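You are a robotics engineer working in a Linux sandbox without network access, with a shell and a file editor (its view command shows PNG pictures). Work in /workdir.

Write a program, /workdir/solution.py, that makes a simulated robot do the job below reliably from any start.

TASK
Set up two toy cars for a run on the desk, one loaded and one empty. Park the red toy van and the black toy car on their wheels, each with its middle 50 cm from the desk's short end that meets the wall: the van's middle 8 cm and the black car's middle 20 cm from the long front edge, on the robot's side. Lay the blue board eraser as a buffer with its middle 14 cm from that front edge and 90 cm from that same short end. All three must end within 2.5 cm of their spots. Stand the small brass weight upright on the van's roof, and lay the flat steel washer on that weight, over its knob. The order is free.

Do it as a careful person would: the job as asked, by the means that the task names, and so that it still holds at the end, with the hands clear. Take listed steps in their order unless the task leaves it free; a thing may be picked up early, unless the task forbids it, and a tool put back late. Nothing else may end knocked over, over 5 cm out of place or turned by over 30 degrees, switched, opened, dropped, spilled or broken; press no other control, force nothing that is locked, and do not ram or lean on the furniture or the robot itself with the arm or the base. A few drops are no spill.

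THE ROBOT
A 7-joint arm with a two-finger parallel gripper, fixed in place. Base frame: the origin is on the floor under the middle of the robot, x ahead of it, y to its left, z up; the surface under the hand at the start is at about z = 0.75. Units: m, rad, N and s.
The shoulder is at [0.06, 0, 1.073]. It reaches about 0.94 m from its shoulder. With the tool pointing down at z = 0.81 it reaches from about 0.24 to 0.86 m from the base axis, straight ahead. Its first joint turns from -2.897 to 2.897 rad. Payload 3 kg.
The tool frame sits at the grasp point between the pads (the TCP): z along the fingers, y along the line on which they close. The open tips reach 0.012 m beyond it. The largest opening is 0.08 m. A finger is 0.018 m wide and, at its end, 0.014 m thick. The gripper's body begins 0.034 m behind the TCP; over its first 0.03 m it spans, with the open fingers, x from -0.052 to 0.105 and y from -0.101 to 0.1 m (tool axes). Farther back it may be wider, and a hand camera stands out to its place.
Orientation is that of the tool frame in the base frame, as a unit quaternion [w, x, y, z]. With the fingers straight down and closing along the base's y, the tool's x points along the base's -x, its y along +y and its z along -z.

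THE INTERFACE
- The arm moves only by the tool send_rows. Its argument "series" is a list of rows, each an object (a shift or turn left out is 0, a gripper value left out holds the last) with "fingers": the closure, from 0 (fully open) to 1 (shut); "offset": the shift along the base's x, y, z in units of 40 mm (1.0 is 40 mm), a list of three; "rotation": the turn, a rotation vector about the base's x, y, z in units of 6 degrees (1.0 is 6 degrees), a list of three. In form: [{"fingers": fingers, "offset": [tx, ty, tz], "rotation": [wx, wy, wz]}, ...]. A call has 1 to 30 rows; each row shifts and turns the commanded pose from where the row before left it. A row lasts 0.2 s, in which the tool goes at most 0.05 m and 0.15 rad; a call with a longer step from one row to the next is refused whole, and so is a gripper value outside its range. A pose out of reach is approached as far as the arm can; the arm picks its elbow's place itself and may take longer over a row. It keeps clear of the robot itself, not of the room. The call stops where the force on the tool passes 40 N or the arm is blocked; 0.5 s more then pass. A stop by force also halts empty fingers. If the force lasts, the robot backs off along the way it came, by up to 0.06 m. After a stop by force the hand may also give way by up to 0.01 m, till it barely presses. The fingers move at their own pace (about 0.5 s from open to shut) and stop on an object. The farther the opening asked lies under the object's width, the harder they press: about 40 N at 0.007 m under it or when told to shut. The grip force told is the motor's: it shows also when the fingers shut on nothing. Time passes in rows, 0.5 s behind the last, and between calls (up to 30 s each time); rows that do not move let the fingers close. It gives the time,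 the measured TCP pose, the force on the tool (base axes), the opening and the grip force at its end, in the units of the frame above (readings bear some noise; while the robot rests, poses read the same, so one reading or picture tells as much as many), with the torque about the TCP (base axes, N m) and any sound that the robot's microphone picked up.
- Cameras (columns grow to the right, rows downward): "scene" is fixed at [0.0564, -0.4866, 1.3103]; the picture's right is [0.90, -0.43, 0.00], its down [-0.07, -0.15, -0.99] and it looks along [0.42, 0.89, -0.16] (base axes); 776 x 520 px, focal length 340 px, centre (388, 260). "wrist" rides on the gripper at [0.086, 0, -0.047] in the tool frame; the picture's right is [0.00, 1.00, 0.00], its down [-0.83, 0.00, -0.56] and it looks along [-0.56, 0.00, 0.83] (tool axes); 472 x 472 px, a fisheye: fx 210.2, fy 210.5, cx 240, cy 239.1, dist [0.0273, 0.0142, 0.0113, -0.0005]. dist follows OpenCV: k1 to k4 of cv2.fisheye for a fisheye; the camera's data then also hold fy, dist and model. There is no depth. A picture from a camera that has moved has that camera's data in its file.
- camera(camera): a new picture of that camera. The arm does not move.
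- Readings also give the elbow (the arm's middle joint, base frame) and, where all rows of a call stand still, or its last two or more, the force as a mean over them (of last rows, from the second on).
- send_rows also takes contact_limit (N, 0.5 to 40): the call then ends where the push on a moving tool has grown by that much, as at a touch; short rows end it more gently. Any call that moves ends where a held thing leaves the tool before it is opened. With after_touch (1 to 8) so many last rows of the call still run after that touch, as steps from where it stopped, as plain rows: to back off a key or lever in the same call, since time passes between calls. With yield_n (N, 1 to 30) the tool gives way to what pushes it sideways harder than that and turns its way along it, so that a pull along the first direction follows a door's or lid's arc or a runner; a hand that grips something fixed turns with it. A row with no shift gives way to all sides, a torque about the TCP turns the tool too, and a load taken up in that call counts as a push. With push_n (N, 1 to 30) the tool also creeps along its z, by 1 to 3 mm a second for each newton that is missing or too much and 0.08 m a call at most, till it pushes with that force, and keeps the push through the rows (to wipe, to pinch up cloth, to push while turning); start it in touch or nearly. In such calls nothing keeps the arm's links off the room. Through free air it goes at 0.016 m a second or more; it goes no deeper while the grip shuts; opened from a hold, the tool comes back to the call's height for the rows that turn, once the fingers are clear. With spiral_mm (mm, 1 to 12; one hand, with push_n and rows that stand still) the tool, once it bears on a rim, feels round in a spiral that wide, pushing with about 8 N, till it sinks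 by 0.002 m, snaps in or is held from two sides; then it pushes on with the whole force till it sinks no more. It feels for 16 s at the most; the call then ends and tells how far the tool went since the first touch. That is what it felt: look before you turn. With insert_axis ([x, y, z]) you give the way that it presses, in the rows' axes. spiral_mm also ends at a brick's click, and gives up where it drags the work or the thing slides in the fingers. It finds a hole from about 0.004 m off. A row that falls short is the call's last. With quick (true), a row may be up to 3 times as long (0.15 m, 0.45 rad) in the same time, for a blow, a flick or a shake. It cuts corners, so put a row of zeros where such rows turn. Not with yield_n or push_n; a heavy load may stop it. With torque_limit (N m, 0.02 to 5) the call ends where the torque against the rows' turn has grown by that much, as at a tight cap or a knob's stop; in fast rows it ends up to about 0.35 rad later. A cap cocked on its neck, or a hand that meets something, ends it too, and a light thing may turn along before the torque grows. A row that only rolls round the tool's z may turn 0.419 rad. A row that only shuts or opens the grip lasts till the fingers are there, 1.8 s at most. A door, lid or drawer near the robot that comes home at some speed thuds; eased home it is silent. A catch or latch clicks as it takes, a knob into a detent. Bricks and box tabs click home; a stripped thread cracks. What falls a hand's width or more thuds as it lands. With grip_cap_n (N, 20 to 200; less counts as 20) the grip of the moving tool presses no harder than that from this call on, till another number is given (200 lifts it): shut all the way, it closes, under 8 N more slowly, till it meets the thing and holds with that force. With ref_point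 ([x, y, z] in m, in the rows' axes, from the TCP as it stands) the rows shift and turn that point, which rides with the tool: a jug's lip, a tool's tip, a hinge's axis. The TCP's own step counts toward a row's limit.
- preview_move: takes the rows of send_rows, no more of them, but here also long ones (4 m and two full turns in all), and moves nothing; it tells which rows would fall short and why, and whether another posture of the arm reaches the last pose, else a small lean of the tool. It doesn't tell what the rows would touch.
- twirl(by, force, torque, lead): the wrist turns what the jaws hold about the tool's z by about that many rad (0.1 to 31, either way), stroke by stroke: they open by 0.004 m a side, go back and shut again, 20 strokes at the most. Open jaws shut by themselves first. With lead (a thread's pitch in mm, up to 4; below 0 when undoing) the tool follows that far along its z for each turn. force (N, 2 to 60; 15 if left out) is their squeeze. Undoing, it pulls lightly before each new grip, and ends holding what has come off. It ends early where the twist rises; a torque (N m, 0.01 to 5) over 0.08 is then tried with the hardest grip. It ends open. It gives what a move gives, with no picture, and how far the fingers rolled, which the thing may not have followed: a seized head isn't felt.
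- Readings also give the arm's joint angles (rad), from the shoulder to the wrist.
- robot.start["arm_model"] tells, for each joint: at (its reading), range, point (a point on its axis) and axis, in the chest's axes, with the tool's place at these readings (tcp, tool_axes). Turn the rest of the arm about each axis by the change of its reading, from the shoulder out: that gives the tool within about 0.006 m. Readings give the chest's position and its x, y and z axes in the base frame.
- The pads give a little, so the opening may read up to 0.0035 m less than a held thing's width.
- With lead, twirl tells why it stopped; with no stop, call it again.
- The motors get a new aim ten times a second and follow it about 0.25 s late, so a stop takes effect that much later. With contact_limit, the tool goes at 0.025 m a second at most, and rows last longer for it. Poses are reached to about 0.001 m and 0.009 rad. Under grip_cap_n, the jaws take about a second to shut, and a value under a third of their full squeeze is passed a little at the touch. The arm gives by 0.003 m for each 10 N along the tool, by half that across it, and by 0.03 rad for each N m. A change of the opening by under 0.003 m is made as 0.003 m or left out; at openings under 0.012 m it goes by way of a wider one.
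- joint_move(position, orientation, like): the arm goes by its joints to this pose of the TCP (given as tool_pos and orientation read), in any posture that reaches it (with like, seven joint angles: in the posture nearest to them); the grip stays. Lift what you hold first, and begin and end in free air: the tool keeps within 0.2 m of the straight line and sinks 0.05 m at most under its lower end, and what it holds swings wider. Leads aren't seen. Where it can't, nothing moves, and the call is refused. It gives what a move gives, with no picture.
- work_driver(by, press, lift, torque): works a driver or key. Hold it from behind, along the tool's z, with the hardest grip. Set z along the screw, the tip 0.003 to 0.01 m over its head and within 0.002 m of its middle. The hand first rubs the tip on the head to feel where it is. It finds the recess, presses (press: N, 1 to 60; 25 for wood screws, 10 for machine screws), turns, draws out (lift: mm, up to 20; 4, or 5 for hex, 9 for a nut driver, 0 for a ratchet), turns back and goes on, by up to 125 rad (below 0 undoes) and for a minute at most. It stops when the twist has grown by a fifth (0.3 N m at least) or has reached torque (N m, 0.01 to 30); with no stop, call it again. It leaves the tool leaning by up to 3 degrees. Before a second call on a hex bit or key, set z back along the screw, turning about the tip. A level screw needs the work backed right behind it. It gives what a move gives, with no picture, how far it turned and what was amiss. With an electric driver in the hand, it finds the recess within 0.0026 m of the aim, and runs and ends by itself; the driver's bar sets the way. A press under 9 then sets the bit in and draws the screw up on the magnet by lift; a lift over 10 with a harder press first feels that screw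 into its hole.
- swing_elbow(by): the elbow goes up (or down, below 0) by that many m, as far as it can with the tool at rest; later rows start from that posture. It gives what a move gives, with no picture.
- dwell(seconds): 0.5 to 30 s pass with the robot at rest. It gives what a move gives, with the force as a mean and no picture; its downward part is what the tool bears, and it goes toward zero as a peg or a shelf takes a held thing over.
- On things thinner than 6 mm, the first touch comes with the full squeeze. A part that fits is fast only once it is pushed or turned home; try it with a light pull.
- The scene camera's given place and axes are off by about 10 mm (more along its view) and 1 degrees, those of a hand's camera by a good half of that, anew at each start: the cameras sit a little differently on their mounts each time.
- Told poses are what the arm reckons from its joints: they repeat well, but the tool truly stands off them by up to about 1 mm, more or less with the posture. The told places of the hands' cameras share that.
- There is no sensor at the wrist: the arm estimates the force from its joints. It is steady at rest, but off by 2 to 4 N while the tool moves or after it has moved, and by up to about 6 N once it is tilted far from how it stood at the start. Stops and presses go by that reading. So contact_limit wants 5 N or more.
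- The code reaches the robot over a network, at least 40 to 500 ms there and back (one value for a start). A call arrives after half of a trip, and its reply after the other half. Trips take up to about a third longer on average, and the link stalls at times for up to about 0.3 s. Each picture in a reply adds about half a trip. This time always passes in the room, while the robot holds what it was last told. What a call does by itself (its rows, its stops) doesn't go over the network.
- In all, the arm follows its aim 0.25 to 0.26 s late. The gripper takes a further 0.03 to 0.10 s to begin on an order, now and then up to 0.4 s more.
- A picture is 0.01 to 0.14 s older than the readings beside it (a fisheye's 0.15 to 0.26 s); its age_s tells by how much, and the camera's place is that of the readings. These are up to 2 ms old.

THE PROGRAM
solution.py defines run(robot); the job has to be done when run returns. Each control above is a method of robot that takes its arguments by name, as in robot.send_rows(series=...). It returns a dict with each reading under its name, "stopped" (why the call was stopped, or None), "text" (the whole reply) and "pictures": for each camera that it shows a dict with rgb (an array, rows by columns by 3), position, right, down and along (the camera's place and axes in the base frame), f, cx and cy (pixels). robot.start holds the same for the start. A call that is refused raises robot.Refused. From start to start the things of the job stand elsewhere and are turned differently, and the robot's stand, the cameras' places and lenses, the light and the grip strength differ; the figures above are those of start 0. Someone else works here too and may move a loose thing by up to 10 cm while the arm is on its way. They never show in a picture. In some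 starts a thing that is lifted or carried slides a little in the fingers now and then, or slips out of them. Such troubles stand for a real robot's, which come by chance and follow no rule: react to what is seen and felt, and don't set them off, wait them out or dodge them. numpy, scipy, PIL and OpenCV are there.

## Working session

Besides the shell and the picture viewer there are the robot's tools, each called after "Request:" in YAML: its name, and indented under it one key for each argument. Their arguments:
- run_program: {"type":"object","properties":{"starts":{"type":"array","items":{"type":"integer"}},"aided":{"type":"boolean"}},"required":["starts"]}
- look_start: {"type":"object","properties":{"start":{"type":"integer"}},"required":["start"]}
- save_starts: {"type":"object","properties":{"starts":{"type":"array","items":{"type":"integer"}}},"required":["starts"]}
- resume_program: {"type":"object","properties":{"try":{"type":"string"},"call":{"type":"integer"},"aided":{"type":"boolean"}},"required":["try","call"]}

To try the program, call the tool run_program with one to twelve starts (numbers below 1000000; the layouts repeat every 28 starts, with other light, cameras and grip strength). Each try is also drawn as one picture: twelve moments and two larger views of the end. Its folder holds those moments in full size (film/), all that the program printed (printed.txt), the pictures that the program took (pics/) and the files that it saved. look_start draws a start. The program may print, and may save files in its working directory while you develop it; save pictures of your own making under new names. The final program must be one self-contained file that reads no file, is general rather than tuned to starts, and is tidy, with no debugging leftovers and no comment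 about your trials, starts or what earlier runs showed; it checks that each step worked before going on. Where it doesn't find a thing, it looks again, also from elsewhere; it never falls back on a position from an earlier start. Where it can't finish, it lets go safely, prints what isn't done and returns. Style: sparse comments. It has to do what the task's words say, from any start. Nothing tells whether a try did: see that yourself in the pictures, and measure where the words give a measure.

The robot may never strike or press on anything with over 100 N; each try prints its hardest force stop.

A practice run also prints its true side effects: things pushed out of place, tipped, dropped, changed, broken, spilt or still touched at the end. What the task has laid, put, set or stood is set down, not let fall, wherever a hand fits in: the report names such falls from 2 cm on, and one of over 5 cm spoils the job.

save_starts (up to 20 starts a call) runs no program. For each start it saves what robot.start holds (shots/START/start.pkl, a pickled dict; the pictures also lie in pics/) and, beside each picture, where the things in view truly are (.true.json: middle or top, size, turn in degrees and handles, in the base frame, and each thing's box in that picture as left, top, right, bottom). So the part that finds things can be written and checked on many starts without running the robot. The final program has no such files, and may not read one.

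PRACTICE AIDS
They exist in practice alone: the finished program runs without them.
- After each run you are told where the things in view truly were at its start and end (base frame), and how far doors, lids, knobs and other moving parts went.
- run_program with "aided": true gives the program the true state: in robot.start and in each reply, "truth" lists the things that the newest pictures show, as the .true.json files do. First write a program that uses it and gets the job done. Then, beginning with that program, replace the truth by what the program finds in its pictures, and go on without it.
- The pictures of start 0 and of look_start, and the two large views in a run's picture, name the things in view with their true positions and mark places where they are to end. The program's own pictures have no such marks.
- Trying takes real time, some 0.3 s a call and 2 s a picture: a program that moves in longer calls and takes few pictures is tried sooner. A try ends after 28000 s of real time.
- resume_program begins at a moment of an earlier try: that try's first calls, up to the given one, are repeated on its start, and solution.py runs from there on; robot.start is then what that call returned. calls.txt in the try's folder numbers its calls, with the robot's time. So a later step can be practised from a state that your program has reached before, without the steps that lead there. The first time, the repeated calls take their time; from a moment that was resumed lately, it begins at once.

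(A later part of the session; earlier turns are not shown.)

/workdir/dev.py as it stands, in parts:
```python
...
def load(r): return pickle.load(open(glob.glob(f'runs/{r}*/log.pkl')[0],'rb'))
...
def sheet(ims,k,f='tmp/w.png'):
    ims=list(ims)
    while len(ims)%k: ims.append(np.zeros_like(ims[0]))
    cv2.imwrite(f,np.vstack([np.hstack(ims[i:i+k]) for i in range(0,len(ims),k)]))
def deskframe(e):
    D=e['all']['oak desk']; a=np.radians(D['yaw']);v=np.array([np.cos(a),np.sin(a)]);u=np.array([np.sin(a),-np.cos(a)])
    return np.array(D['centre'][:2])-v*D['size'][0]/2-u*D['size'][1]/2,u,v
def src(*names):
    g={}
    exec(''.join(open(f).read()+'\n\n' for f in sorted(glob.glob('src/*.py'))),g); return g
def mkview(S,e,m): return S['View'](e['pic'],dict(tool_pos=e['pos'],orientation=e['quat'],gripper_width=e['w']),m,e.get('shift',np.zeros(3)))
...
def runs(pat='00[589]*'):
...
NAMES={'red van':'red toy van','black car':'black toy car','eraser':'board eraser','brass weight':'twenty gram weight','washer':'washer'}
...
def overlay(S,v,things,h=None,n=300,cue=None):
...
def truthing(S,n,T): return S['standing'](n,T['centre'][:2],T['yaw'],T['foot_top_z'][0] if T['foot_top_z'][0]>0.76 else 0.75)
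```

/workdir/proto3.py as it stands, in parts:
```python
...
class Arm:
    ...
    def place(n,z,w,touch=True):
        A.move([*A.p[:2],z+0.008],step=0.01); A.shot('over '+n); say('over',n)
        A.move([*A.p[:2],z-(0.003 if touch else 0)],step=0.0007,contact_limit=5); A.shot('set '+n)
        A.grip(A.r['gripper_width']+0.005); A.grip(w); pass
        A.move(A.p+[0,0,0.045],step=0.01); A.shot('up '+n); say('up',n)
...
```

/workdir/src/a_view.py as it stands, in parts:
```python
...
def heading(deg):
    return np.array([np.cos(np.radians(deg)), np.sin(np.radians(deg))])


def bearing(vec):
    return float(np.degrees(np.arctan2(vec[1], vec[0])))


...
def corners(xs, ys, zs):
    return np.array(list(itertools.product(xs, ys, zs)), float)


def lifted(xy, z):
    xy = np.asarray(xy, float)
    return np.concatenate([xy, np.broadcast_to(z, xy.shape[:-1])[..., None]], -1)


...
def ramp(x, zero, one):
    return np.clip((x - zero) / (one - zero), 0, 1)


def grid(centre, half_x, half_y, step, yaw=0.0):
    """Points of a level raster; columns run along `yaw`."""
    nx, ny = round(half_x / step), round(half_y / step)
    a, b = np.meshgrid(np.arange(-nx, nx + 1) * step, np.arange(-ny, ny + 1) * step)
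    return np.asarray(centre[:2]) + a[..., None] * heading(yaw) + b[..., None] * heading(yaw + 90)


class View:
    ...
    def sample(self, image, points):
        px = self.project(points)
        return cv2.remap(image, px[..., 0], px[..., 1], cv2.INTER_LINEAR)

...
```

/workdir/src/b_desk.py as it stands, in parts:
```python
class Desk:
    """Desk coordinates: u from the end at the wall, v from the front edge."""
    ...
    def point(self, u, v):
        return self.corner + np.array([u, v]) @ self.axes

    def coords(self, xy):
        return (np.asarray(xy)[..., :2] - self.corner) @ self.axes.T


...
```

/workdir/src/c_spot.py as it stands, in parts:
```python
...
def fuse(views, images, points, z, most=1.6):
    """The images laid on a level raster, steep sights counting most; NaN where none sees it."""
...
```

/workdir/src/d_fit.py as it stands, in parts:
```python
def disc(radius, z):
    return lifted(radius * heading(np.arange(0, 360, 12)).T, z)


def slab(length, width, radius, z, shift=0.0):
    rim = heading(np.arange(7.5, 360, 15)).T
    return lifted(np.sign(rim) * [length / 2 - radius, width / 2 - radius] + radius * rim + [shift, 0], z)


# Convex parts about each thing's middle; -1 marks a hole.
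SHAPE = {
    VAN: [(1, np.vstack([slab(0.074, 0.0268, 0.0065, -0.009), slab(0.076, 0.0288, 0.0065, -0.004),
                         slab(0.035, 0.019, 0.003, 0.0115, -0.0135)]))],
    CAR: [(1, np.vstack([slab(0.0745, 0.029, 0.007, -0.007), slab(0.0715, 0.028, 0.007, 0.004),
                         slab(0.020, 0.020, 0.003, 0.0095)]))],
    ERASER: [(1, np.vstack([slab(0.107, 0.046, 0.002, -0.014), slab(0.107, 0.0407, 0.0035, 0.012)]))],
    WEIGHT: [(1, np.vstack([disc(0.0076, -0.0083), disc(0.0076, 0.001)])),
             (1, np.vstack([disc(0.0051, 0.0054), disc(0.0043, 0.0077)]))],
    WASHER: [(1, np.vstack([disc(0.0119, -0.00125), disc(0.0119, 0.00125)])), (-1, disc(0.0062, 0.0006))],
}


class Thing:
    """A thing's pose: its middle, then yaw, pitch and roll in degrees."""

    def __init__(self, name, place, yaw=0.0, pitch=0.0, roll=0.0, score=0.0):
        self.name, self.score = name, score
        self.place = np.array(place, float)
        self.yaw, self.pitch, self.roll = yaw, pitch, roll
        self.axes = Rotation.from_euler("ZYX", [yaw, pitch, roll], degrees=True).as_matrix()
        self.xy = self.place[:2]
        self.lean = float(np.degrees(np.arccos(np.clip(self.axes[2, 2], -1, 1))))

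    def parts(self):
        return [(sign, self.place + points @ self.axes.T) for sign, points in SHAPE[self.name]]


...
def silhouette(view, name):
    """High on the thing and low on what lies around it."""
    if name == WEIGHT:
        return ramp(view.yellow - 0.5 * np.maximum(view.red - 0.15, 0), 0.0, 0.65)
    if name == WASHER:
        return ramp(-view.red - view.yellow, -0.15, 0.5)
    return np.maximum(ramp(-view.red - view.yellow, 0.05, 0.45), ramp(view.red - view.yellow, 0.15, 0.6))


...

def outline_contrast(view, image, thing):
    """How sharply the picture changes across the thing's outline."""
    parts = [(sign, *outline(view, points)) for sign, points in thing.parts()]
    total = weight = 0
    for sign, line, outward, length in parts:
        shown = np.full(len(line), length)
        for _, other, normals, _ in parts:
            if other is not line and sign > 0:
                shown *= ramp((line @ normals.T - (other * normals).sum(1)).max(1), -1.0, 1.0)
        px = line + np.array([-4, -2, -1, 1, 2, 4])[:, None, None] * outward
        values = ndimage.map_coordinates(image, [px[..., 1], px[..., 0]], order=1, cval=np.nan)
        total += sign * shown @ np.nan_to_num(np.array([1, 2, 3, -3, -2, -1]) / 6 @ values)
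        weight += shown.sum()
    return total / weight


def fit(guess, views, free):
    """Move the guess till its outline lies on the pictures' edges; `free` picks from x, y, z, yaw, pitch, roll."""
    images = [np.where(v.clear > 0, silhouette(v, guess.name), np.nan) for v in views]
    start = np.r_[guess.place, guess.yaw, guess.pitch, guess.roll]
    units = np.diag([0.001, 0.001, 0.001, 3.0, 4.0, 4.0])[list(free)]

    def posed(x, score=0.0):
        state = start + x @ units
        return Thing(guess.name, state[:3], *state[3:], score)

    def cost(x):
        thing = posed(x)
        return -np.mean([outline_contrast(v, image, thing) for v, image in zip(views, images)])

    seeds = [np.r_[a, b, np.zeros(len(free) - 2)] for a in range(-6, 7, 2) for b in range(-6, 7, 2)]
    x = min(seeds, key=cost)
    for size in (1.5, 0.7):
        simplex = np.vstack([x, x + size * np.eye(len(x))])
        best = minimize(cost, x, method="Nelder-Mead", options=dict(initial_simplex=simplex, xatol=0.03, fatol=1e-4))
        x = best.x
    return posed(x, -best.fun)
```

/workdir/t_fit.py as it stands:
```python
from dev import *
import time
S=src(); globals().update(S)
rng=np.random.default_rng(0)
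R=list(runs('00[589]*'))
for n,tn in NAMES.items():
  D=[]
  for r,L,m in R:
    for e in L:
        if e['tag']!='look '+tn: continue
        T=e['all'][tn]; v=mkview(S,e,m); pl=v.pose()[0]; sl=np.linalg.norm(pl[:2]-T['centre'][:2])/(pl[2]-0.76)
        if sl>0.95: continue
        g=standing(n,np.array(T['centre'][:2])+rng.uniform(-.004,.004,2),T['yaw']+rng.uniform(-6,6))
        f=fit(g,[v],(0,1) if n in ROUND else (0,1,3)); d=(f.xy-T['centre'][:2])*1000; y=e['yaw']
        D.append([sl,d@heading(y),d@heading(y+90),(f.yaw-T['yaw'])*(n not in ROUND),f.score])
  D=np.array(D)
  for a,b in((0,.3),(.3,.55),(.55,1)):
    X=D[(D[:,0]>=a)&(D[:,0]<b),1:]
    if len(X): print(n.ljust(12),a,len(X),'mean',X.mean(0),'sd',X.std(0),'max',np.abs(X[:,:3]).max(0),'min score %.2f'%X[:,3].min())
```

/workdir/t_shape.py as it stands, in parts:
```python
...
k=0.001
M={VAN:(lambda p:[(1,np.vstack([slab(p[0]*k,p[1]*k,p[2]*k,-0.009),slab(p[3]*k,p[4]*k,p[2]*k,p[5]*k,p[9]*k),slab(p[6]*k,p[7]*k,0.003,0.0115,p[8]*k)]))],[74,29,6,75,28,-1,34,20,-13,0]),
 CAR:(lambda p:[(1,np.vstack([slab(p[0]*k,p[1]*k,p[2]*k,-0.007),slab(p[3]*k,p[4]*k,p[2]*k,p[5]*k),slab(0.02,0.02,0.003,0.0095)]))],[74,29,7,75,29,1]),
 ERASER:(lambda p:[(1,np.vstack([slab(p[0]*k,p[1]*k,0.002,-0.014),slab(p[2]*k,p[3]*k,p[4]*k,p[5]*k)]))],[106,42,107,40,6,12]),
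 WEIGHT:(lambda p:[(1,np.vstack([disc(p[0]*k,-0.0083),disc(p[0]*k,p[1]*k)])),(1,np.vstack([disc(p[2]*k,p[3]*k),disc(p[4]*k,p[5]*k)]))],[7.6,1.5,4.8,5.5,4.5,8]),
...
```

View /workdir/tmp/w.png

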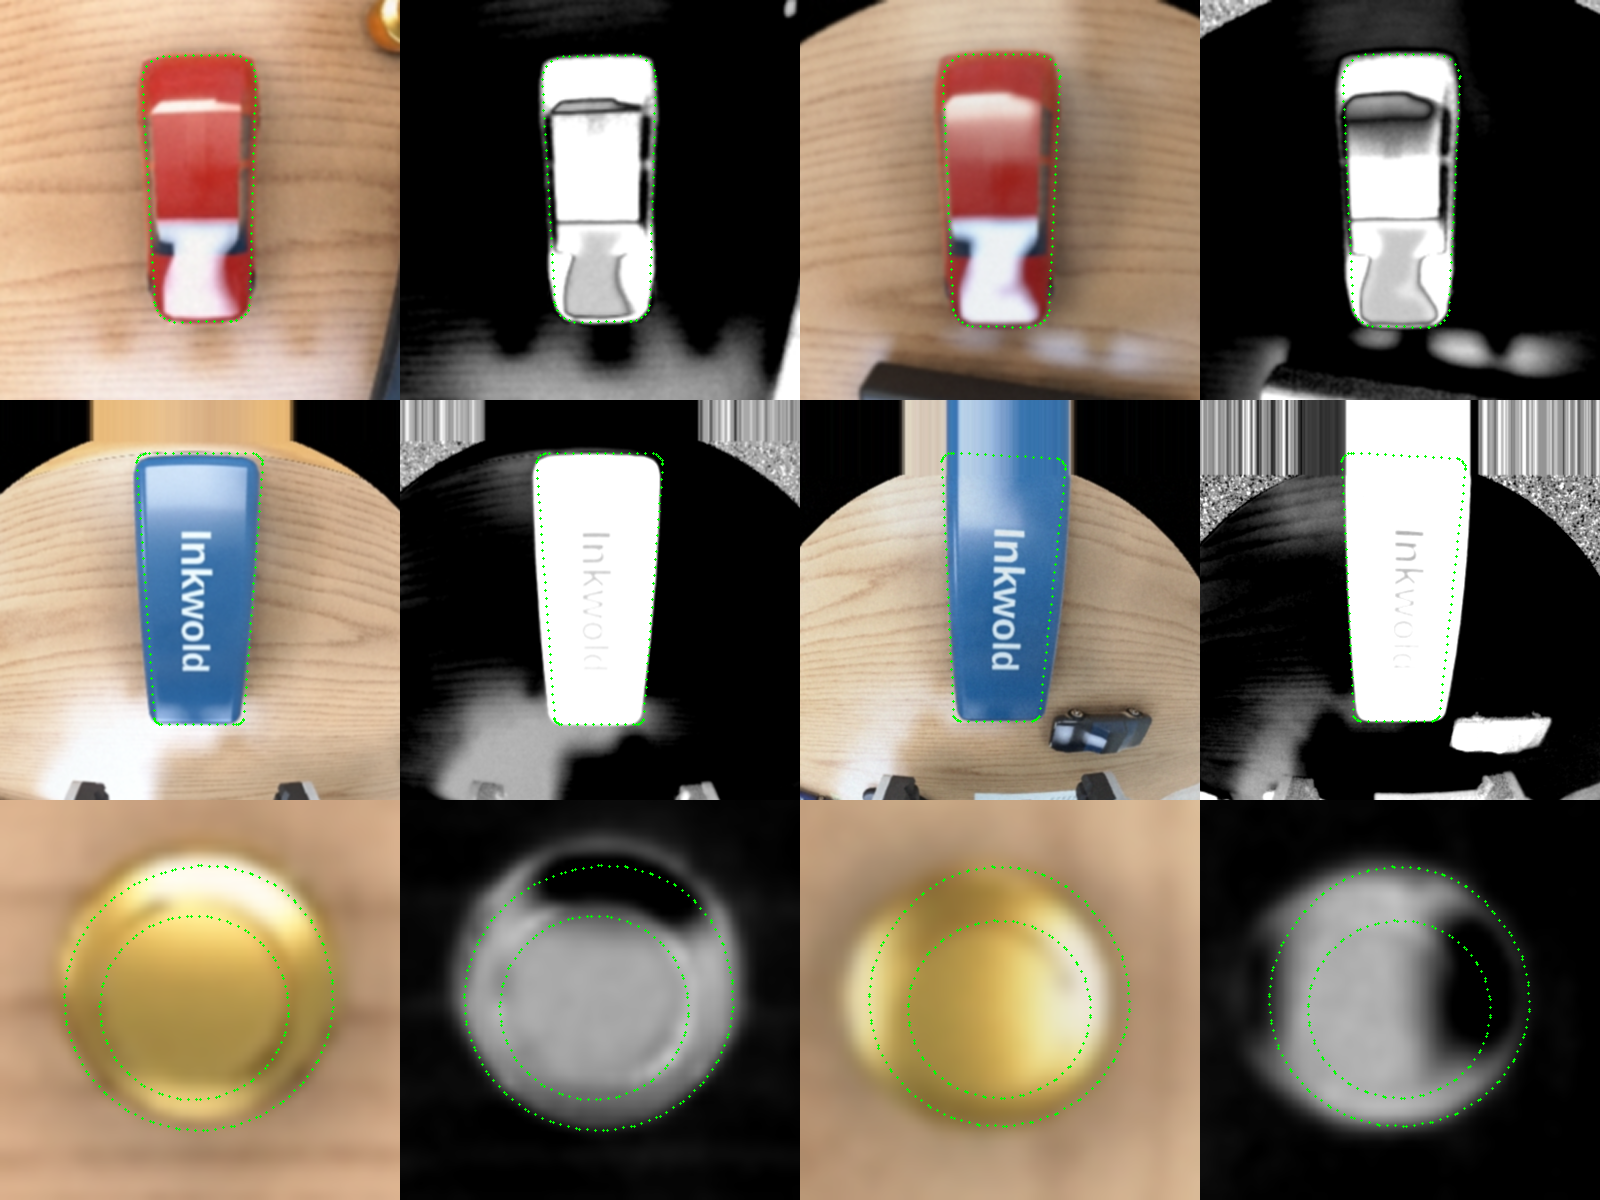

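```bash
cd /workdir && python - <<'E'
s=open('src/d_fit.py').read()
s=s.replace('''    rim = heading(np.arange(7.5, 360, 15)).T
    return lifted(np.sign(rim) * [length / 2 - radius, width / 2 - radius] + radius * rim + [shift, 0], z)
''','''    core = np.array([length / 2 - radius, width / 2 - radius])
    rim = heading(np.arange(0.1, 360, 14.99)).T
    sides = corners(np.linspace(-core[0], core[0], 9), [-width / 2, width / 2], [0])[:, :2]
    ends = corners([-length / 2, length / 2], np.linspace(-core[1], core[1], 5), [0])[:, :2]
    return lifted(np.vstack([np.sign(rim) * core + radius * rim, sides, ends]) + [shift, 0], z)
''')
s=s.replace("ramp(view.yellow - 0.5 * np.maximum(view.red - 0.15, 0), 0.0, 0.65)","ramp(view.yellow - 1.5 * np.clip(view.red, -0.2, 0.5), 0.0, 0.45)")
s=s.replace("np.maximum(ramp(-view.red - view.yellow, 0.05, 0.45), ramp(view.red - view.yellow, 0.15, 0.6))","ramp(0.5 * np.abs(view.red) - view.yellow, 0.05, 0.4)")
s=s.replace("def outline_contrast(view, image, thing):","def outline_contrast(view, image, thing, swell=0.0):")
s=s.replace("px = line + np.array([-4, -2, -1, 1, 2, 4])[:, None, None] * outward","px = line + (np.array([-4, -2, -1, 1, 2, 4]) + sign * swell)[:, None, None] * outward")
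s=s.replace("state = start + x @ units","state = start + x[:-1] @ units")
s=s.replace("return -np.mean([outline_contrast(v, image, thing) for v, image in zip(views, images)])","return 0.01 * x[-1] ** 2 - np.mean([outline_contrast(v, image, thing, x[-1]) for v, image in zip(views, images)])")
s=s.replace("np.zeros(len(free) - 2)","np.zeros(len(free) - 1)")
open('src/d_fit.py','w').write(s)
E
sed -i 's/\[74,29,6,75,28,-1,34,20,-13,0\]/[74,27,6.5,76,28.5,-4,35,19,-13.5,0]/; s/\[106,42,107,40,6,12\]/[107,45,107,40,3.5,12]/' t_shape.py
python t_shape.py VAN CAR ERASER > tmp/a.txt & python t_shape.py WEIGHT; wait; cat tmp/a.txt; python t_fit.py
```

```text
brass weight 25 [7.6 1.5 4.8 5.5 4.5 8. ] score 0.516 mean [ 0.25 -0.5   0.  ] sd [0.7  0.56 0.  ] max [1.66 1.58 0.  ]
brass weight 25 [7.41 1.41 5.2  5.82 4.2  7.62] score 0.526 mean [ 0.27 -0.52  0.  ] sd [0.77 0.62 0.  ] max [1.73 1.74 0.  ]
brass weight 25 [7.45 1.11 5.82 4.28 4.3  7.21] score 0.527 mean [ 0.27 -0.53  0.  ] sd [0.83 0.66 0.  ] max [1.83 1.82 0.  ]
red van 27 [ 74.   27.    6.5  76.   28.5  -4.   35.   19.  -13.5   0. ] score 0.556 mean [-0.16  0.35 -0.04] sd [0.49 0.56 0.43] max [1.21 1.66 0.96]
red van 27 [ 73.38  25.62   6.56  75.65  28.58  -4.16  36.23  18.   -13.09   0.  ] score 0.580 mean [-0.21  0.38 -0.17] sd [0.53 0.48 0.4 ] max [1.37 1.59 1.07]
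red van 27 [ 73.07  25.3    7.33  75.5   28.97  -3.66  35.83  17.88 -13.45  -0.04] score 0.589 mean [-0.22  0.36 -0.21] sd [0.53 0.43 0.38] max [1.39 1.27 1.06]
black car 24 [74. 29.  7. 75. 29.  1.] score 0.582 mean [-0.55  0.15  0.61] sd [0.65 0.31 0.27] max [1.67 0.73 1.1 ]
black car 24 [74.06 27.16  5.75 70.95 27.36  3.91] score 0.642 mean [-0.61  0.14  0.66] sd [0.6  0.31 0.32] max [1.9  0.66 1.27]
black car 24 [74.17 27.15  5.75 70.85 27.32  4.08] score 0.642 mean [-0.61  0.14  0.64] sd [0.59 0.3  0.32] max [1.89 0.64 1.26]
eraser 15 [107.   45.  107.   40.    3.5  12. ] score 0.557 mean [0.07 0.52 0.01] sd [0.85 0.5  0.14] max [2.03 1.3  0.31]
eraser 15 [108.45  44.39 109.27  42.81   6.2    9.83] score 0.713 mean [ 0.29  0.55 -0.02] sd [0.56 0.41 0.19] max [1.78 1.28 0.39]
eraser 15 [109.36  44.21 109.15  42.94   6.15   9.68] score 0.716 mean [ 0.38  0.54 -0.02] sd [0.69 0.41 0.2 ] max [2.14 1.23 0.42]
red van      0 12 mean [-0.16  0.4   0.32  0.44] sd [0.47 0.87 0.96 0.03] max [1.28 1.78 2.48] min score 0.40
red van      0.3 14 mean [ 0.31  0.34 -0.26  0.75] sd [0.44 0.55 0.15 0.04] max [0.9  1.14 0.53] min score 0.67
red van      0.55 8 mean [0.16 1.05 1.96 0.32] sd [0.46 1.67 2.93 0.05] max [0.67 3.79 6.76] min score 0.25
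black car    0 18 mean [ 0.69 -0.31  0.64  0.65] sd [0.7  0.24 0.26 0.03] max [1.97 0.81 1.12] min score 0.59
black car    0.3 10 mean [1.03 0.2  0.79 0.6 ] sd [0.81 0.45 0.32 0.04] max [2.67 0.96 1.63] min score 0.52
eraser       0 5 mean [-0.44  0.6   0.08  0.65] sd [1.02 0.34 0.11 0.06] max [1.59 1.22 0.24] min score 0.59
eraser       0.3 7 mean [0.63 0.37 0.04 0.75] sd [0.5  0.45 0.18 0.05] max [1.32 0.86 0.4 ] min score 0.67
eraser       0.55 14 mean [ 0.46  0.63 -0.15  0.58] sd [0.91 0.66 0.18 0.09] max [2.61 2.73 0.38] min score 0.47
brass weight 0 7 mean [-0.27  0.61  0.    0.56] sd [0.47 0.48 0.   0.04] max [1.19 1.66 0.  ] min score 0.49
brass weight 0.3 7 mean [0.74 0.58 0.   0.56] sd [0.39 0.48 0.   0.03] max [1.35 1.37 0.  ] min score 0.53
brass weight 0.55 15 mean [0.97 0.28 0.   0.53] sd [0.73 0.66 0.   0.07] max [2.11 2.28 0.  ] min score 0.38
washer       0 12 mean [0.11 0.32 0.   0.56] sd [0.33 0.38 0.   0.04] max [0.87 1.12 0.  ] min score 0.49
washer       0.3 12 mean [0.25 0.04 0.   0.56] sd [0.46 0.45 0.   0.05] max [1.05 1.05 0.  ] min score 0.48
washer       0.55 9 mean [ 0.22 -0.22  0.    0.28] sd [1.16 1.36 0.   0.16] max [1.89 3.63 0.  ] min score 0.02
```

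```bash
cd /workdir && python - <<'E'
s=open('src/d_fit.py').read()
a=s.index('SHAPE = {'); b=s.index('class Thing')
s=s[:a]+'''SHAPE = {
    VAN: [(1, np.vstack([slab(0.073, 0.0255, 0.007, -0.009), slab(0.0755, 0.029, 0.007, -0.0037),
                         slab(0.036, 0.018, 0.003, 0.0115, -0.0135)]))],
    CAR: [(1, np.vstack([slab(0.074, 0.0273, 0.006, -0.007), slab(0.071, 0.0273, 0.006, 0.004),
                         slab(0.020, 0.020, 0.003, 0.0095)]))],
    ERASER: [(1, np.vstack([slab(0.109, 0.044, 0.002, -0.014), slab(0.109, 0.043, 0.006, 0.010)]))],
    WEIGHT: [(1, np.vstack([disc(0.0076, -0.0083), disc(0.0076, 0.0013)])),
             (1, np.vstack([disc(0.0051, 0.0054), disc(0.0043, 0.0077)]))],
    WASHER: [(1, np.vstack([disc(0.0119, -0.00125), disc(0.0119, 0.00125)])), (-1, disc(0.0062, 0.0006))],
}


'''+s[b:]
open('src/d_fit.py','w').write(s)
E
cat > t_stack.py <<'E'
from dev import *
S=src(); globals().update(S)
ims=[]
for r,L,m in runs('00[89]*'):
    E=[e for e in L if e['tag']=='loaded']
    if E:
        T=E[-1]['all']['twenty gram weight']; V=[mkview(S,e,m) for e in E]; g=Thing(WEIGHT,T['centre']); c=g.place; out=r.ljust(12)+' tilt %d z %.3f '%(T['tilt'],c[2])
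        for v in V:
            f=fit(g,[v],(0,1)); out+='| %s %.2f '%((f.xy-g.xy)@np.array([heading(45),heading(135)]).T*1000,f.score); ims.append(overlay(S,v,[f],h=30,n=200))
        f=fit(g,V,(0,1,2,4,5)); out+='| all %s dz %.1f lean %.0f dir %.0f %.2f'%((f.xy-g.xy)@np.array([heading(45),heading(135)]).T*1000,(f.place[2]-c[2])*1000,f.lean,bearing(f.axes[:,2]),f.score)
        ly=max((fit(Thing(WEIGHT,[*g.xy,max(c[2]-0.0003,0.758)],y,90),V,(0,1,3)) for y in range(0,360,45)),key=lambda t:t.score); out+=' lying %.2f'%ly.score
        print(out)
for r,L,m in runs('00[89]*'):
    E=[e for e in L if e['tag']=='stack']
    if not E: continue
    T=E[-1]['all']['washer']; W=E[-1]['all']['twenty gram weight']
    if T['centre'][2]<0.77: continue
    V=[mkview(S,e,m) for e in E]; g=Thing(WASHER,[*W['centre'][:2],0.786]); f=fit(g,V,(0,1,2,4,5))
    print(r,T['centre'],T['tilt'],W['centre'],'fit',f.place*1000,'lean %.0f s %.2f'%(f.lean,f.score))
    ims+=[overlay(S,v,[f],h=36,n=200) for v in V]
sheet(ims,9)
E
python t_stack.py
```

```text
009_start10  tilt 3 z 0.782 | [5.59 0.54] 0.29 | [1.11 0.44] 0.72 | [0.33 1.68] 0.56 | all [ 1.16 -0.76] dz 2.9 lean 20 dir -25 0.52 lying 0.30
009_start12  tilt 5 z 0.781 | [3.28 1.44] 0.42 | [-0.38  0.77] 0.79 | [-0.49  1.37] 0.52 | all [-0.04 -0.19] dz 3.3 lean 19 dir -21 0.55 lying 0.31
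009_start13  tilt 5 z 0.781 | [4.48 2.19] 0.36 | [0.39 0.99] 0.75 | [-0.28  2.54] 0.53 | all [-0.39  0.81] dz 3.1 lean 5 dir -110 0.53 lying 0.30
009_start14  tilt 91 z 0.758 | [2.76 0.35] 0.35 | [0.27 0.18] 0.40 | [-0.16  0.92] 0.44 | all [-0.28 -0.97] dz 2.4 lean 11 dir -97 0.40 lying 0.53
009_start16  tilt 5 z 0.781 | [4.7  0.78] 0.32 | [0.76 0.2 ] 0.78 | [0.28 1.95] 0.50 | all [0.13 0.13] dz 3.1 lean 9 dir -95 0.52 lying 0.28
009_start23  tilt 3 z 0.782 | [3.33 0.37] 0.30 | [-0.2   0.55] 0.68 | [-0.29  1.62] 0.66 | all [-0.16 -0.3 ] dz 2.0 lean 15 dir -48 0.54 lying 0.29
009_start3   tilt 5 z 0.782 | [4.08 0.87] 0.37 | [0.5  0.92] 0.78 | [-0.31  1.72] 0.54 | all [0.11 0.96] dz 1.7 lean 2 dir -73 0.52 lying 0.31
009_start5   tilt 5 z 0.781 | [5.28 0.89] 0.33 | [-0.1   0.88] 0.73 | [-0.85  4.13] 0.49 | all [-0.5   0.93] dz 2.9 lean 9 dir -90 0.46 lying 0.26
008_start6 [0.241, 0.434, 0.785] 7 [0.242, 0.434, 0.782] fit [240.88 433.88 786.03] lean 5 s 0.50
009_start10 [0.244, 0.503, 0.788] 30 [0.246, 0.503, 0.782] fit [243.44 503.07 788.51] lean 32 s 0.52
009_start12 [0.266, 0.484, 0.784] 9 [0.268, 0.482, 0.781] fit [265.55 483.91 784.27] lean 8 s 0.61
009_start13 [0.199, 0.411, 0.784] 5 [0.199, 0.41, 0.781] fit [198.55 410.72 785.78] lean 5 s 0.61
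009_start3 [0.238, 0.371, 0.788] 24 [0.238, 0.373, 0.782] fit [237.39 371.2  788.67] lean 27 s 0.53
```

View /workdir/tmp/w.png

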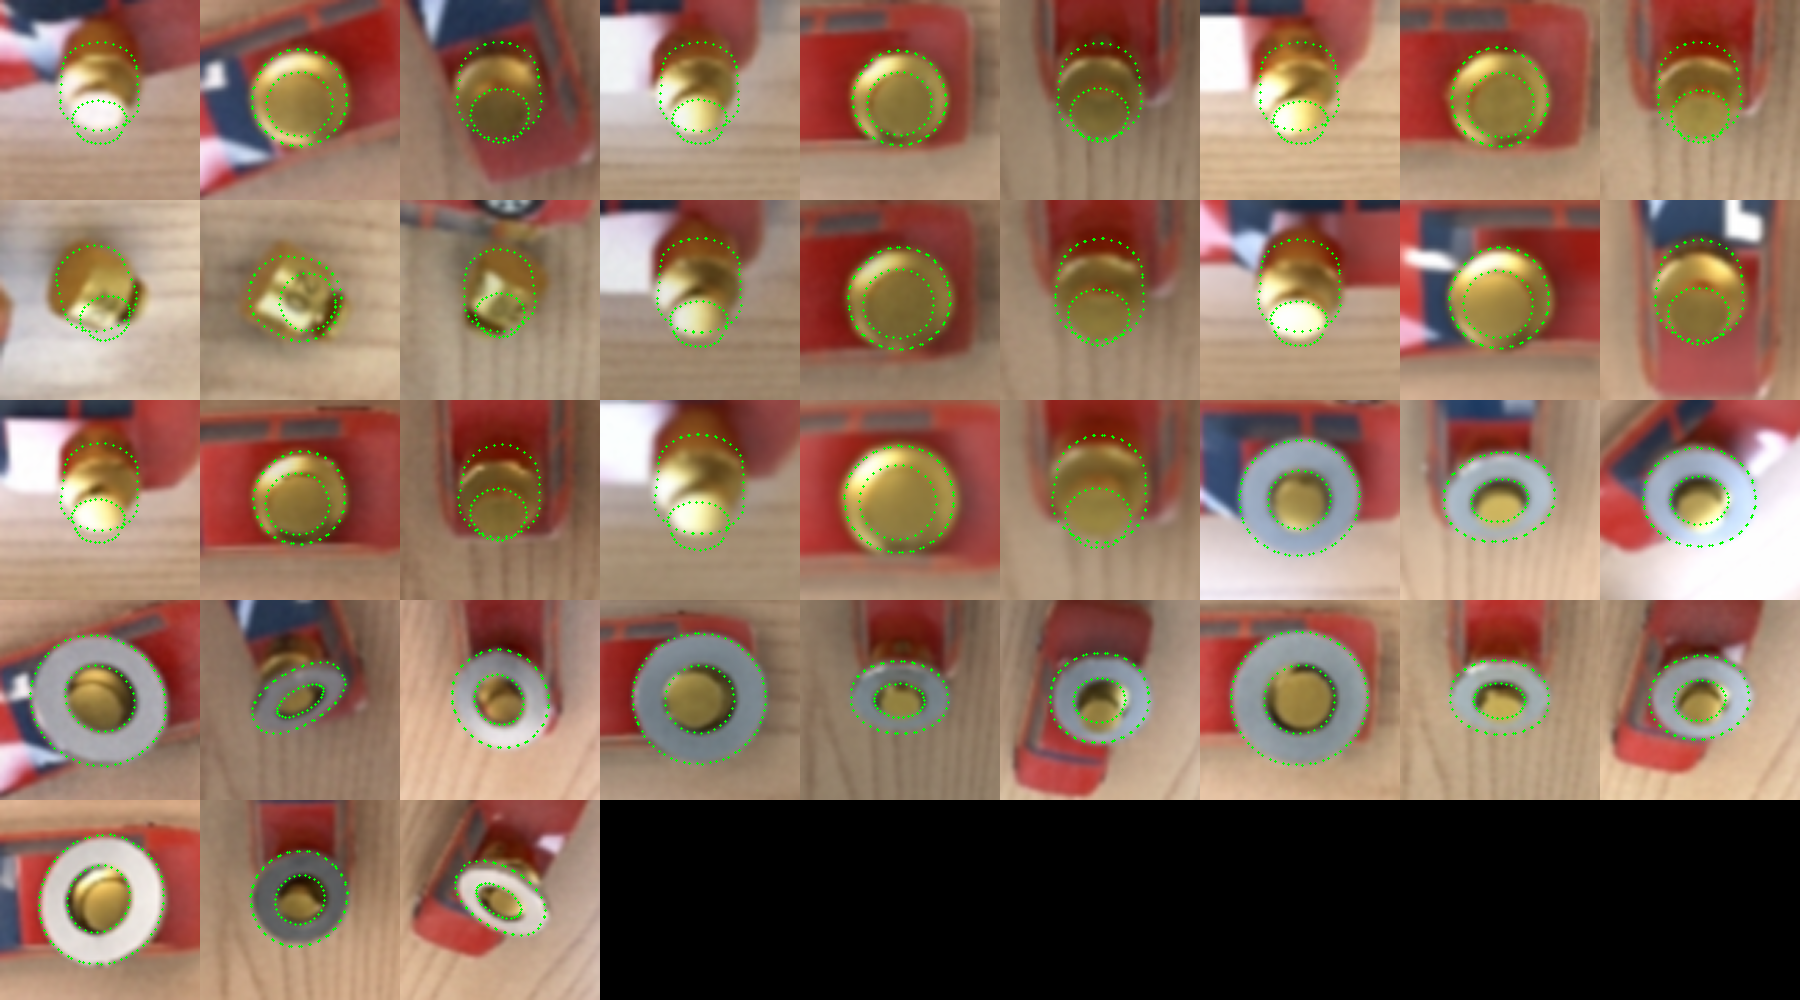

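```bash
cd /workdir && cat > src/e_room.py <<'E'
CELL = 0.004
LOW = 0.025


def hand_points(opening):
    """Points on the underside of the hand, in tool axes."""
    span = lambda a, b, step: np.linspace(a, b, int(np.ceil(abs(b - a) / step)) + 1)
    parts = [corners([-0.032, 0, 0.032], span(-0.102, 0.102, 0.016), [-0.034]),
             corners([-0.032, 0.032], span(-0.102, 0.102, 0.03), [-0.07, -0.1]),
             corners(span(0.05, 0.105, 0.015), [-0.016, 0, 0.016], [-0.034]),
             corners([-0.052], span(-0.05, 0.05, 0.02), [-0.055, -0.1]),
             disc(0.05, -0.13)[::2], disc(0.085, -0.17)[::2]]
    for side in (-1, 1):
        parts.append(corners([-0.009, 0, 0.009], side * (opening / 2 + np.array([0, 0.007, 0.014])), [TIP]))
        parts.append(corners([-0.011, 0, 0.011], [side * (opening / 2 + 0.026)], [-0.015]))
    return np.vstack(parts)


class Room:
    """Heights over the desk: its clutter as surveyed, and the job's things as last seen."""

    def __init__(self, desk, views, things):
        self.desk = desk
        self.points = grid(desk.point(0.76, 0.28), 0.76, 0.44, CELL, desk.yaw)
        self.origin = desk.coords(self.points[0, 0])
        self.u, self.v = np.moveaxis(desk.coords(self.points), -1, 0)
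        bare = fuse(views, [ramp(np.abs(v.red), 0.2, 0.1) * ramp(np.abs(v.yellow), 0.3, 0.15) * v.plain for v in views],
                    self.points, TOP + 0.003, 2.0)
        clutter = ~(bare > 0.2) & (self.v > 0.036) & (self.u > 0.04)
        for thing in things:
            clutter &= ~self.footprint(thing, 0.005)
        clutter = cv2.morphologyEx(clutter.astype(np.uint8), cv2.MORPH_OPEN, np.ones((2, 2), np.uint8), anchor=(0, 0)) > 0
        self.fixed = np.maximum(np.where(clutter, LOW, -1), self.carve(views)).astype(np.float32)

    def carve(self, views):
        """Tall things are dark: keep the places in the air that look dark from every side."""
        darks = [cv2.morphologyEx((v.light < -0.45).astype(np.float32), cv2.MORPH_CLOSE, np.ones((9, 9), np.uint8)) for v in views]
        heights = np.full(self.u.shape, -1, np.float32)
        for height in np.arange(0.05, 0.2, 0.01):
            seen = dark = 0
            for view, image in zip(views, darks):
                value, clear = np.moveaxis(view.sample(np.dstack([image, view.clear]), lifted(self.points, TOP + height)), -1, 0)
                seen, dark = seen + (clear > 0.99), dark + (clear > 0.99) * value
            solid = (seen >= 3) & (dark > 0.85 * seen) & (self.v > 0.1)
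            heights[cv2.morphologyEx(solid.astype(np.uint8), cv2.MORPH_OPEN, np.ones((3, 3), np.uint8)) > 0] = height + 0.01
        return heights

    def cells(self, xy):
        at = np.rint((self.desk.coords(xy) - self.origin) / CELL).astype(int)
        return np.clip(at[..., 1], 0, self.u.shape[0] - 1), np.clip(at[..., 0], 0, self.u.shape[1] - 1)

    def footprint(self, thing, margin=0.0):
        mask = np.zeros(self.u.shape, np.uint8)
        rows, cols = self.cells(np.vstack([points for _, points in thing.parts()]))
        cv2.fillConvexPoly(mask, cv2.convexHull(np.stack([cols, rows], 1).astype(np.int32)), 1)
        return cv2.distanceTransform(1 - mask, cv2.DIST_L2, 5) * CELL <= margin
E
cat > t_room.py <<'E'
from dev import *
import time
S=src(); globals().update(S); ims=[]
for r,L,m in list(runs('009*'))[:6]:
    c,u,v=deskframe(L[0]); E=[e for e in L if e['tag']=='survey']; V=[mkview(S,e,m) for e in E]; t=time.time()
    R=Room(Desk(c,-45),V,[truthing(S,n,E[-1]['all'][tn]) for n,tn in NAMES.items()]); print(time.time()-t)
    im=cv2.applyColorMap(np.clip(R.fixed/0.2*255,0,255).astype(np.uint8),cv2.COLORMAP_JET); im[R.fixed<0]=255
    im[(np.abs((R.u+0.002)%0.1)<0.004)&(np.abs((R.v+0.002)%0.1)<0.004)]=0
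    ims.append(cv2.resize(im[::-1],None,fx=2.4,fy=2.4,interpolation=cv2.INTER_NEAREST))
sheet(ims,2)
print(E[-1]['all']['desk microphone'],E[-1]['all']['microphone head'])
import pickle; print(pickle.load(open('shots/0/start.pkl','rb'))['arm_model'])
E
python t_room.py
```

```text
1.3228633403778076
0.9967076778411865
0.9559197425842285
0.9526643753051758
0.9457435607910156
0.9589784145355225
{'name': 'desk microphone', 'centre': [0.54, 0.476, 0.8], 'size': [0.078, 0.078, 0.1], 'yaw': 45.0, 'tilt': 0, 'foot_top_z': [0.75, 0.85]} {'name': 'microphone head', 'centre': [0.54, 0.476, 0.87], 'handles': [[0.54, 0.476, 0.895]], 'moves': 'turns', 'axis': [0.71, -0.71, 0.0], 'pivot': [0.54, 0.476, 0.842], 'now': -0.0, 'shut_open': [0.0, 35.0]}
{'at': [0.23911, -0.26808, 0.01152, 2.55953, 0.00384, 0.8505, 0.24696], 'range': [[-2.86234, 2.86234], [-1.72788, 1.72788], [-2.86234, 2.86234], [0.10472, 3.03687], [-2.86234, 2.86234], [-0.57596, 3.12414], [-3.64774, 2.07694]], 'point': [[0.06, 0.0, 0.0], [0.06, 0.0, 0.0], [-0.0213, -0.0198, 0.3047], [0.0558, -0.0001, 0.3266], [0.3882, 0.0843, 0.1351], [0.3882, 0.0843, 0.1351], [0.4734, 0.1059, 0.0281]], 'axis': [[0.0, 0.0, 1.0], [-0.2369, 0.9715, 0.0], [-0.2573, -0.0627, 0.9643], [-0.2477, 0.9688, -0.0031], [0.7284, 0.1841, -0.66], [-0.2452, 0.9695, -0.0002], [-0.0005, -0.0003, -1.0]], 'slides': [False, False, False, False, False, False, False], 'tcp': [0.4734, 0.1058, -0.0719], 'tool_axes': [[-1.0, -0.0008, 0.0005], [-0.0008, 1.0, -0.0003], [-0.0005, -0.0003, -1.0]]}
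```

View /workdir/tmp/w.png

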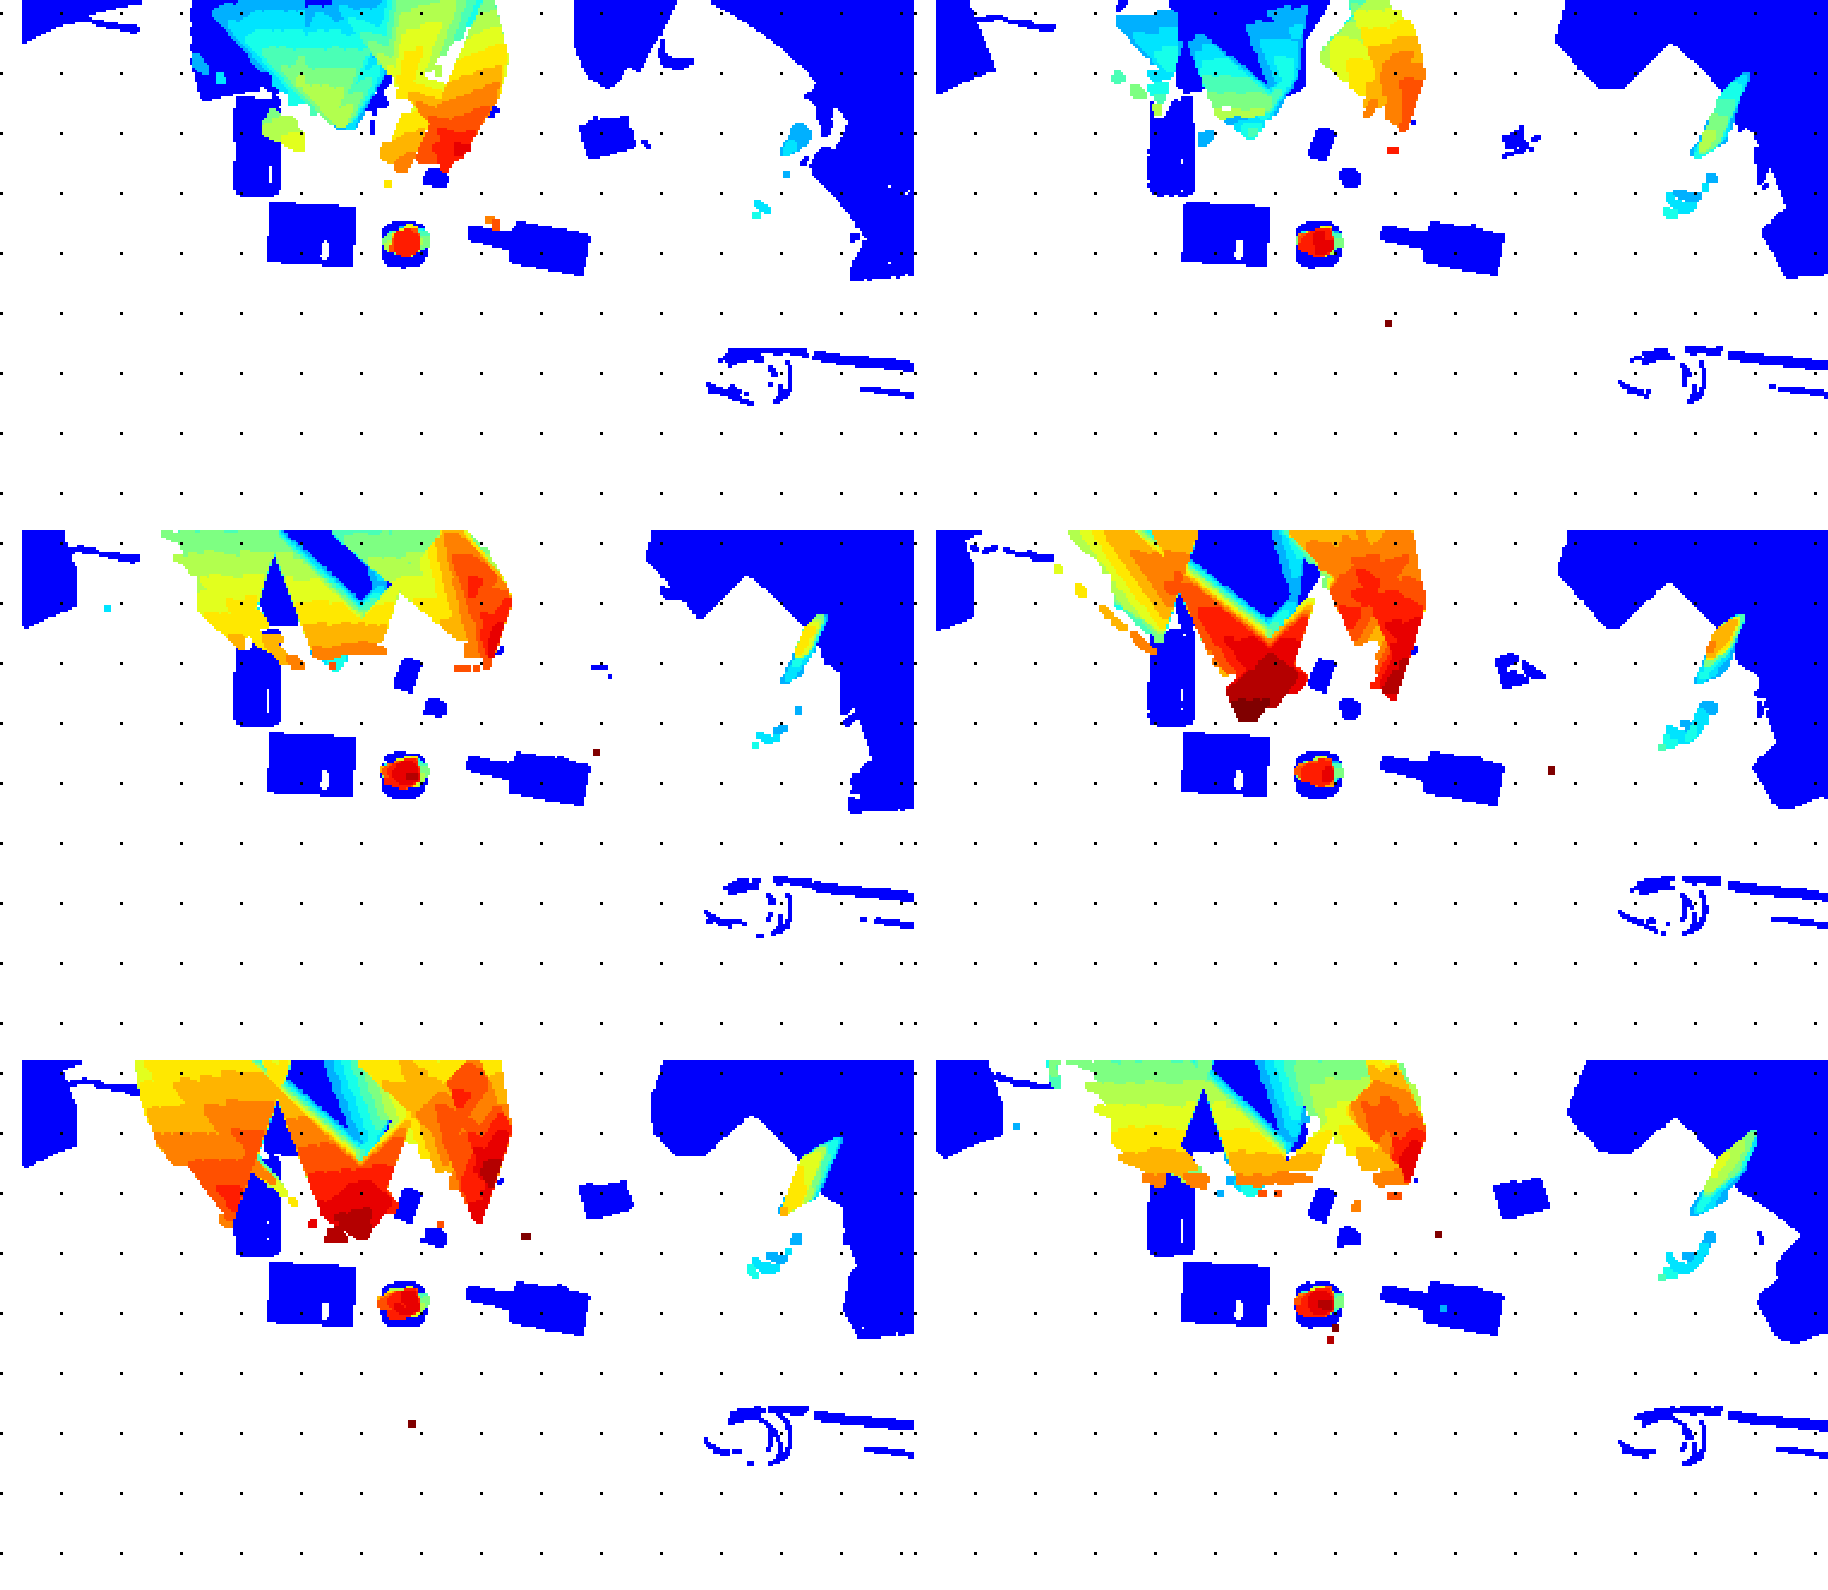

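```bash
cd /workdir && python - <<'E'
import pickle,numpy as np
s=pickle.load(open('shots/0/start.pkl','rb')); print([k for k in s])
from dev import *
for i in range(28):
    s=pickle.load(open(f'shots/{i}/start.pkl','rb')); print(s['chest position'],end='')
E
grep -h -m3 -A1 "MOVED" runs/00[89]*/out.txt runs/008*/printed.txt 2>/dev/null | cut -c1-200; grep -h "washer" runs/008_start2/printed.txt | cut -c1-160;  grep -h "SHORT" runs/00*/printed.txt runs/00*/out.txt| cut -c1-330 | head -3; python - <<'E'
from dev import *
L=load('008_start2')
for e in L:
    if 'washer' in e['tag']: print(e['tag'],e['pos'],e['all']['washer']['centre'])
E
```

```text
['stopped', 'text', 'time_s', 'tool_pos', 'orientation', 'wrist_force', 'ft_torque', 'gripper_width', 'finger_force', 'joint angles', 'elbow', 'chest position', 'chest axes', 'pictures', 'arm_model']
[0.0001, -0.0, 1.0728][0.0, -0.0, 1.0731][0.0003, -0.0, 1.0727][-0.0, 0.0002, 1.073][0.0001, 0.0001, 1.073][-0.0, -0.0001, 1.0728][-0.0, 0.0, 1.0731][-0.0001, -0.0001, 1.073][0.0001, -0.0002, 1.0731][0.0001, 0.0001, 1.0731][-0.0001, -0.0001, 1.073][0.0, 0.0001, 1.0731][-0.0001, 0.0001, 1.073][-0.0001, 0.0, 1.073][-0.0002, -0.0, 1.073][0.0002, 0.0, 1.0729][-0.0002, -0.0, 1.073][-0.0, -0.0001, 1.0729][0.0002, -0.0002, 1.073][0.0001, 0.0001, 1.0728][-0.0001, 0.0, 1.0729][0.0001, -0.0003, 1.0729][-0.0001, -0.0, 1.073][-0.0001, -0.0, 1.0731][0.0001, -0.0, 1.0731][0.0002, 0.0001, 1.073][-0.0001, -0.0, 1.0729][0.0001, -0.0, 1.0729]MOVED washer
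   ELBOW [1.883, -0.663, -1.752, 2.126, -0.782, 1.038, -1.454] [0.2012, -0.171, 1.3128] [2.433, -0.211, -2.395, 2.173, -0.195, 0.826, -1.845] [0.192, -0.0392, 1.369] [ 0.0004  0.     -0.0003] None 1.9
   SHORT [0.273  0.474  0.8126] time_s: 183.2
   SHORT [0.32391169 0.5382254  0.83      ] time_s: 195.3
   SHORT [0.26734315 0.48165685 0.83      ] time_s: 196.9
look washer [0.5177, 0.2856, 0.849] [0.518, 0.285, 0.751]
look washer [0.5179, 0.2853, 0.8096] [0.518, 0.285, 0.751]
pre washer [0.5179, 0.2851, 0.7998] [0.518, 0.285, 0.751]
grip washer [0.5183, 0.2856, 0.7898] [0.518, 0.285, 0.751]
lift washer [0.5182, 0.2852, 0.8398] [0.518, 0.285, 0.751]
carry washer [0.2415, 0.4362, 0.8404] [0.518, 0.285, 0.751]
over washer [0.2412, 0.4362, 0.8344] [0.518, 0.285, 0.751]
set washer [0.2413, 0.4364, 0.8255] [0.518, 0.285, 0.751]
up washer [0.2415, 0.4358, 0.8701] [0.518, 0.285, 0.751]
```

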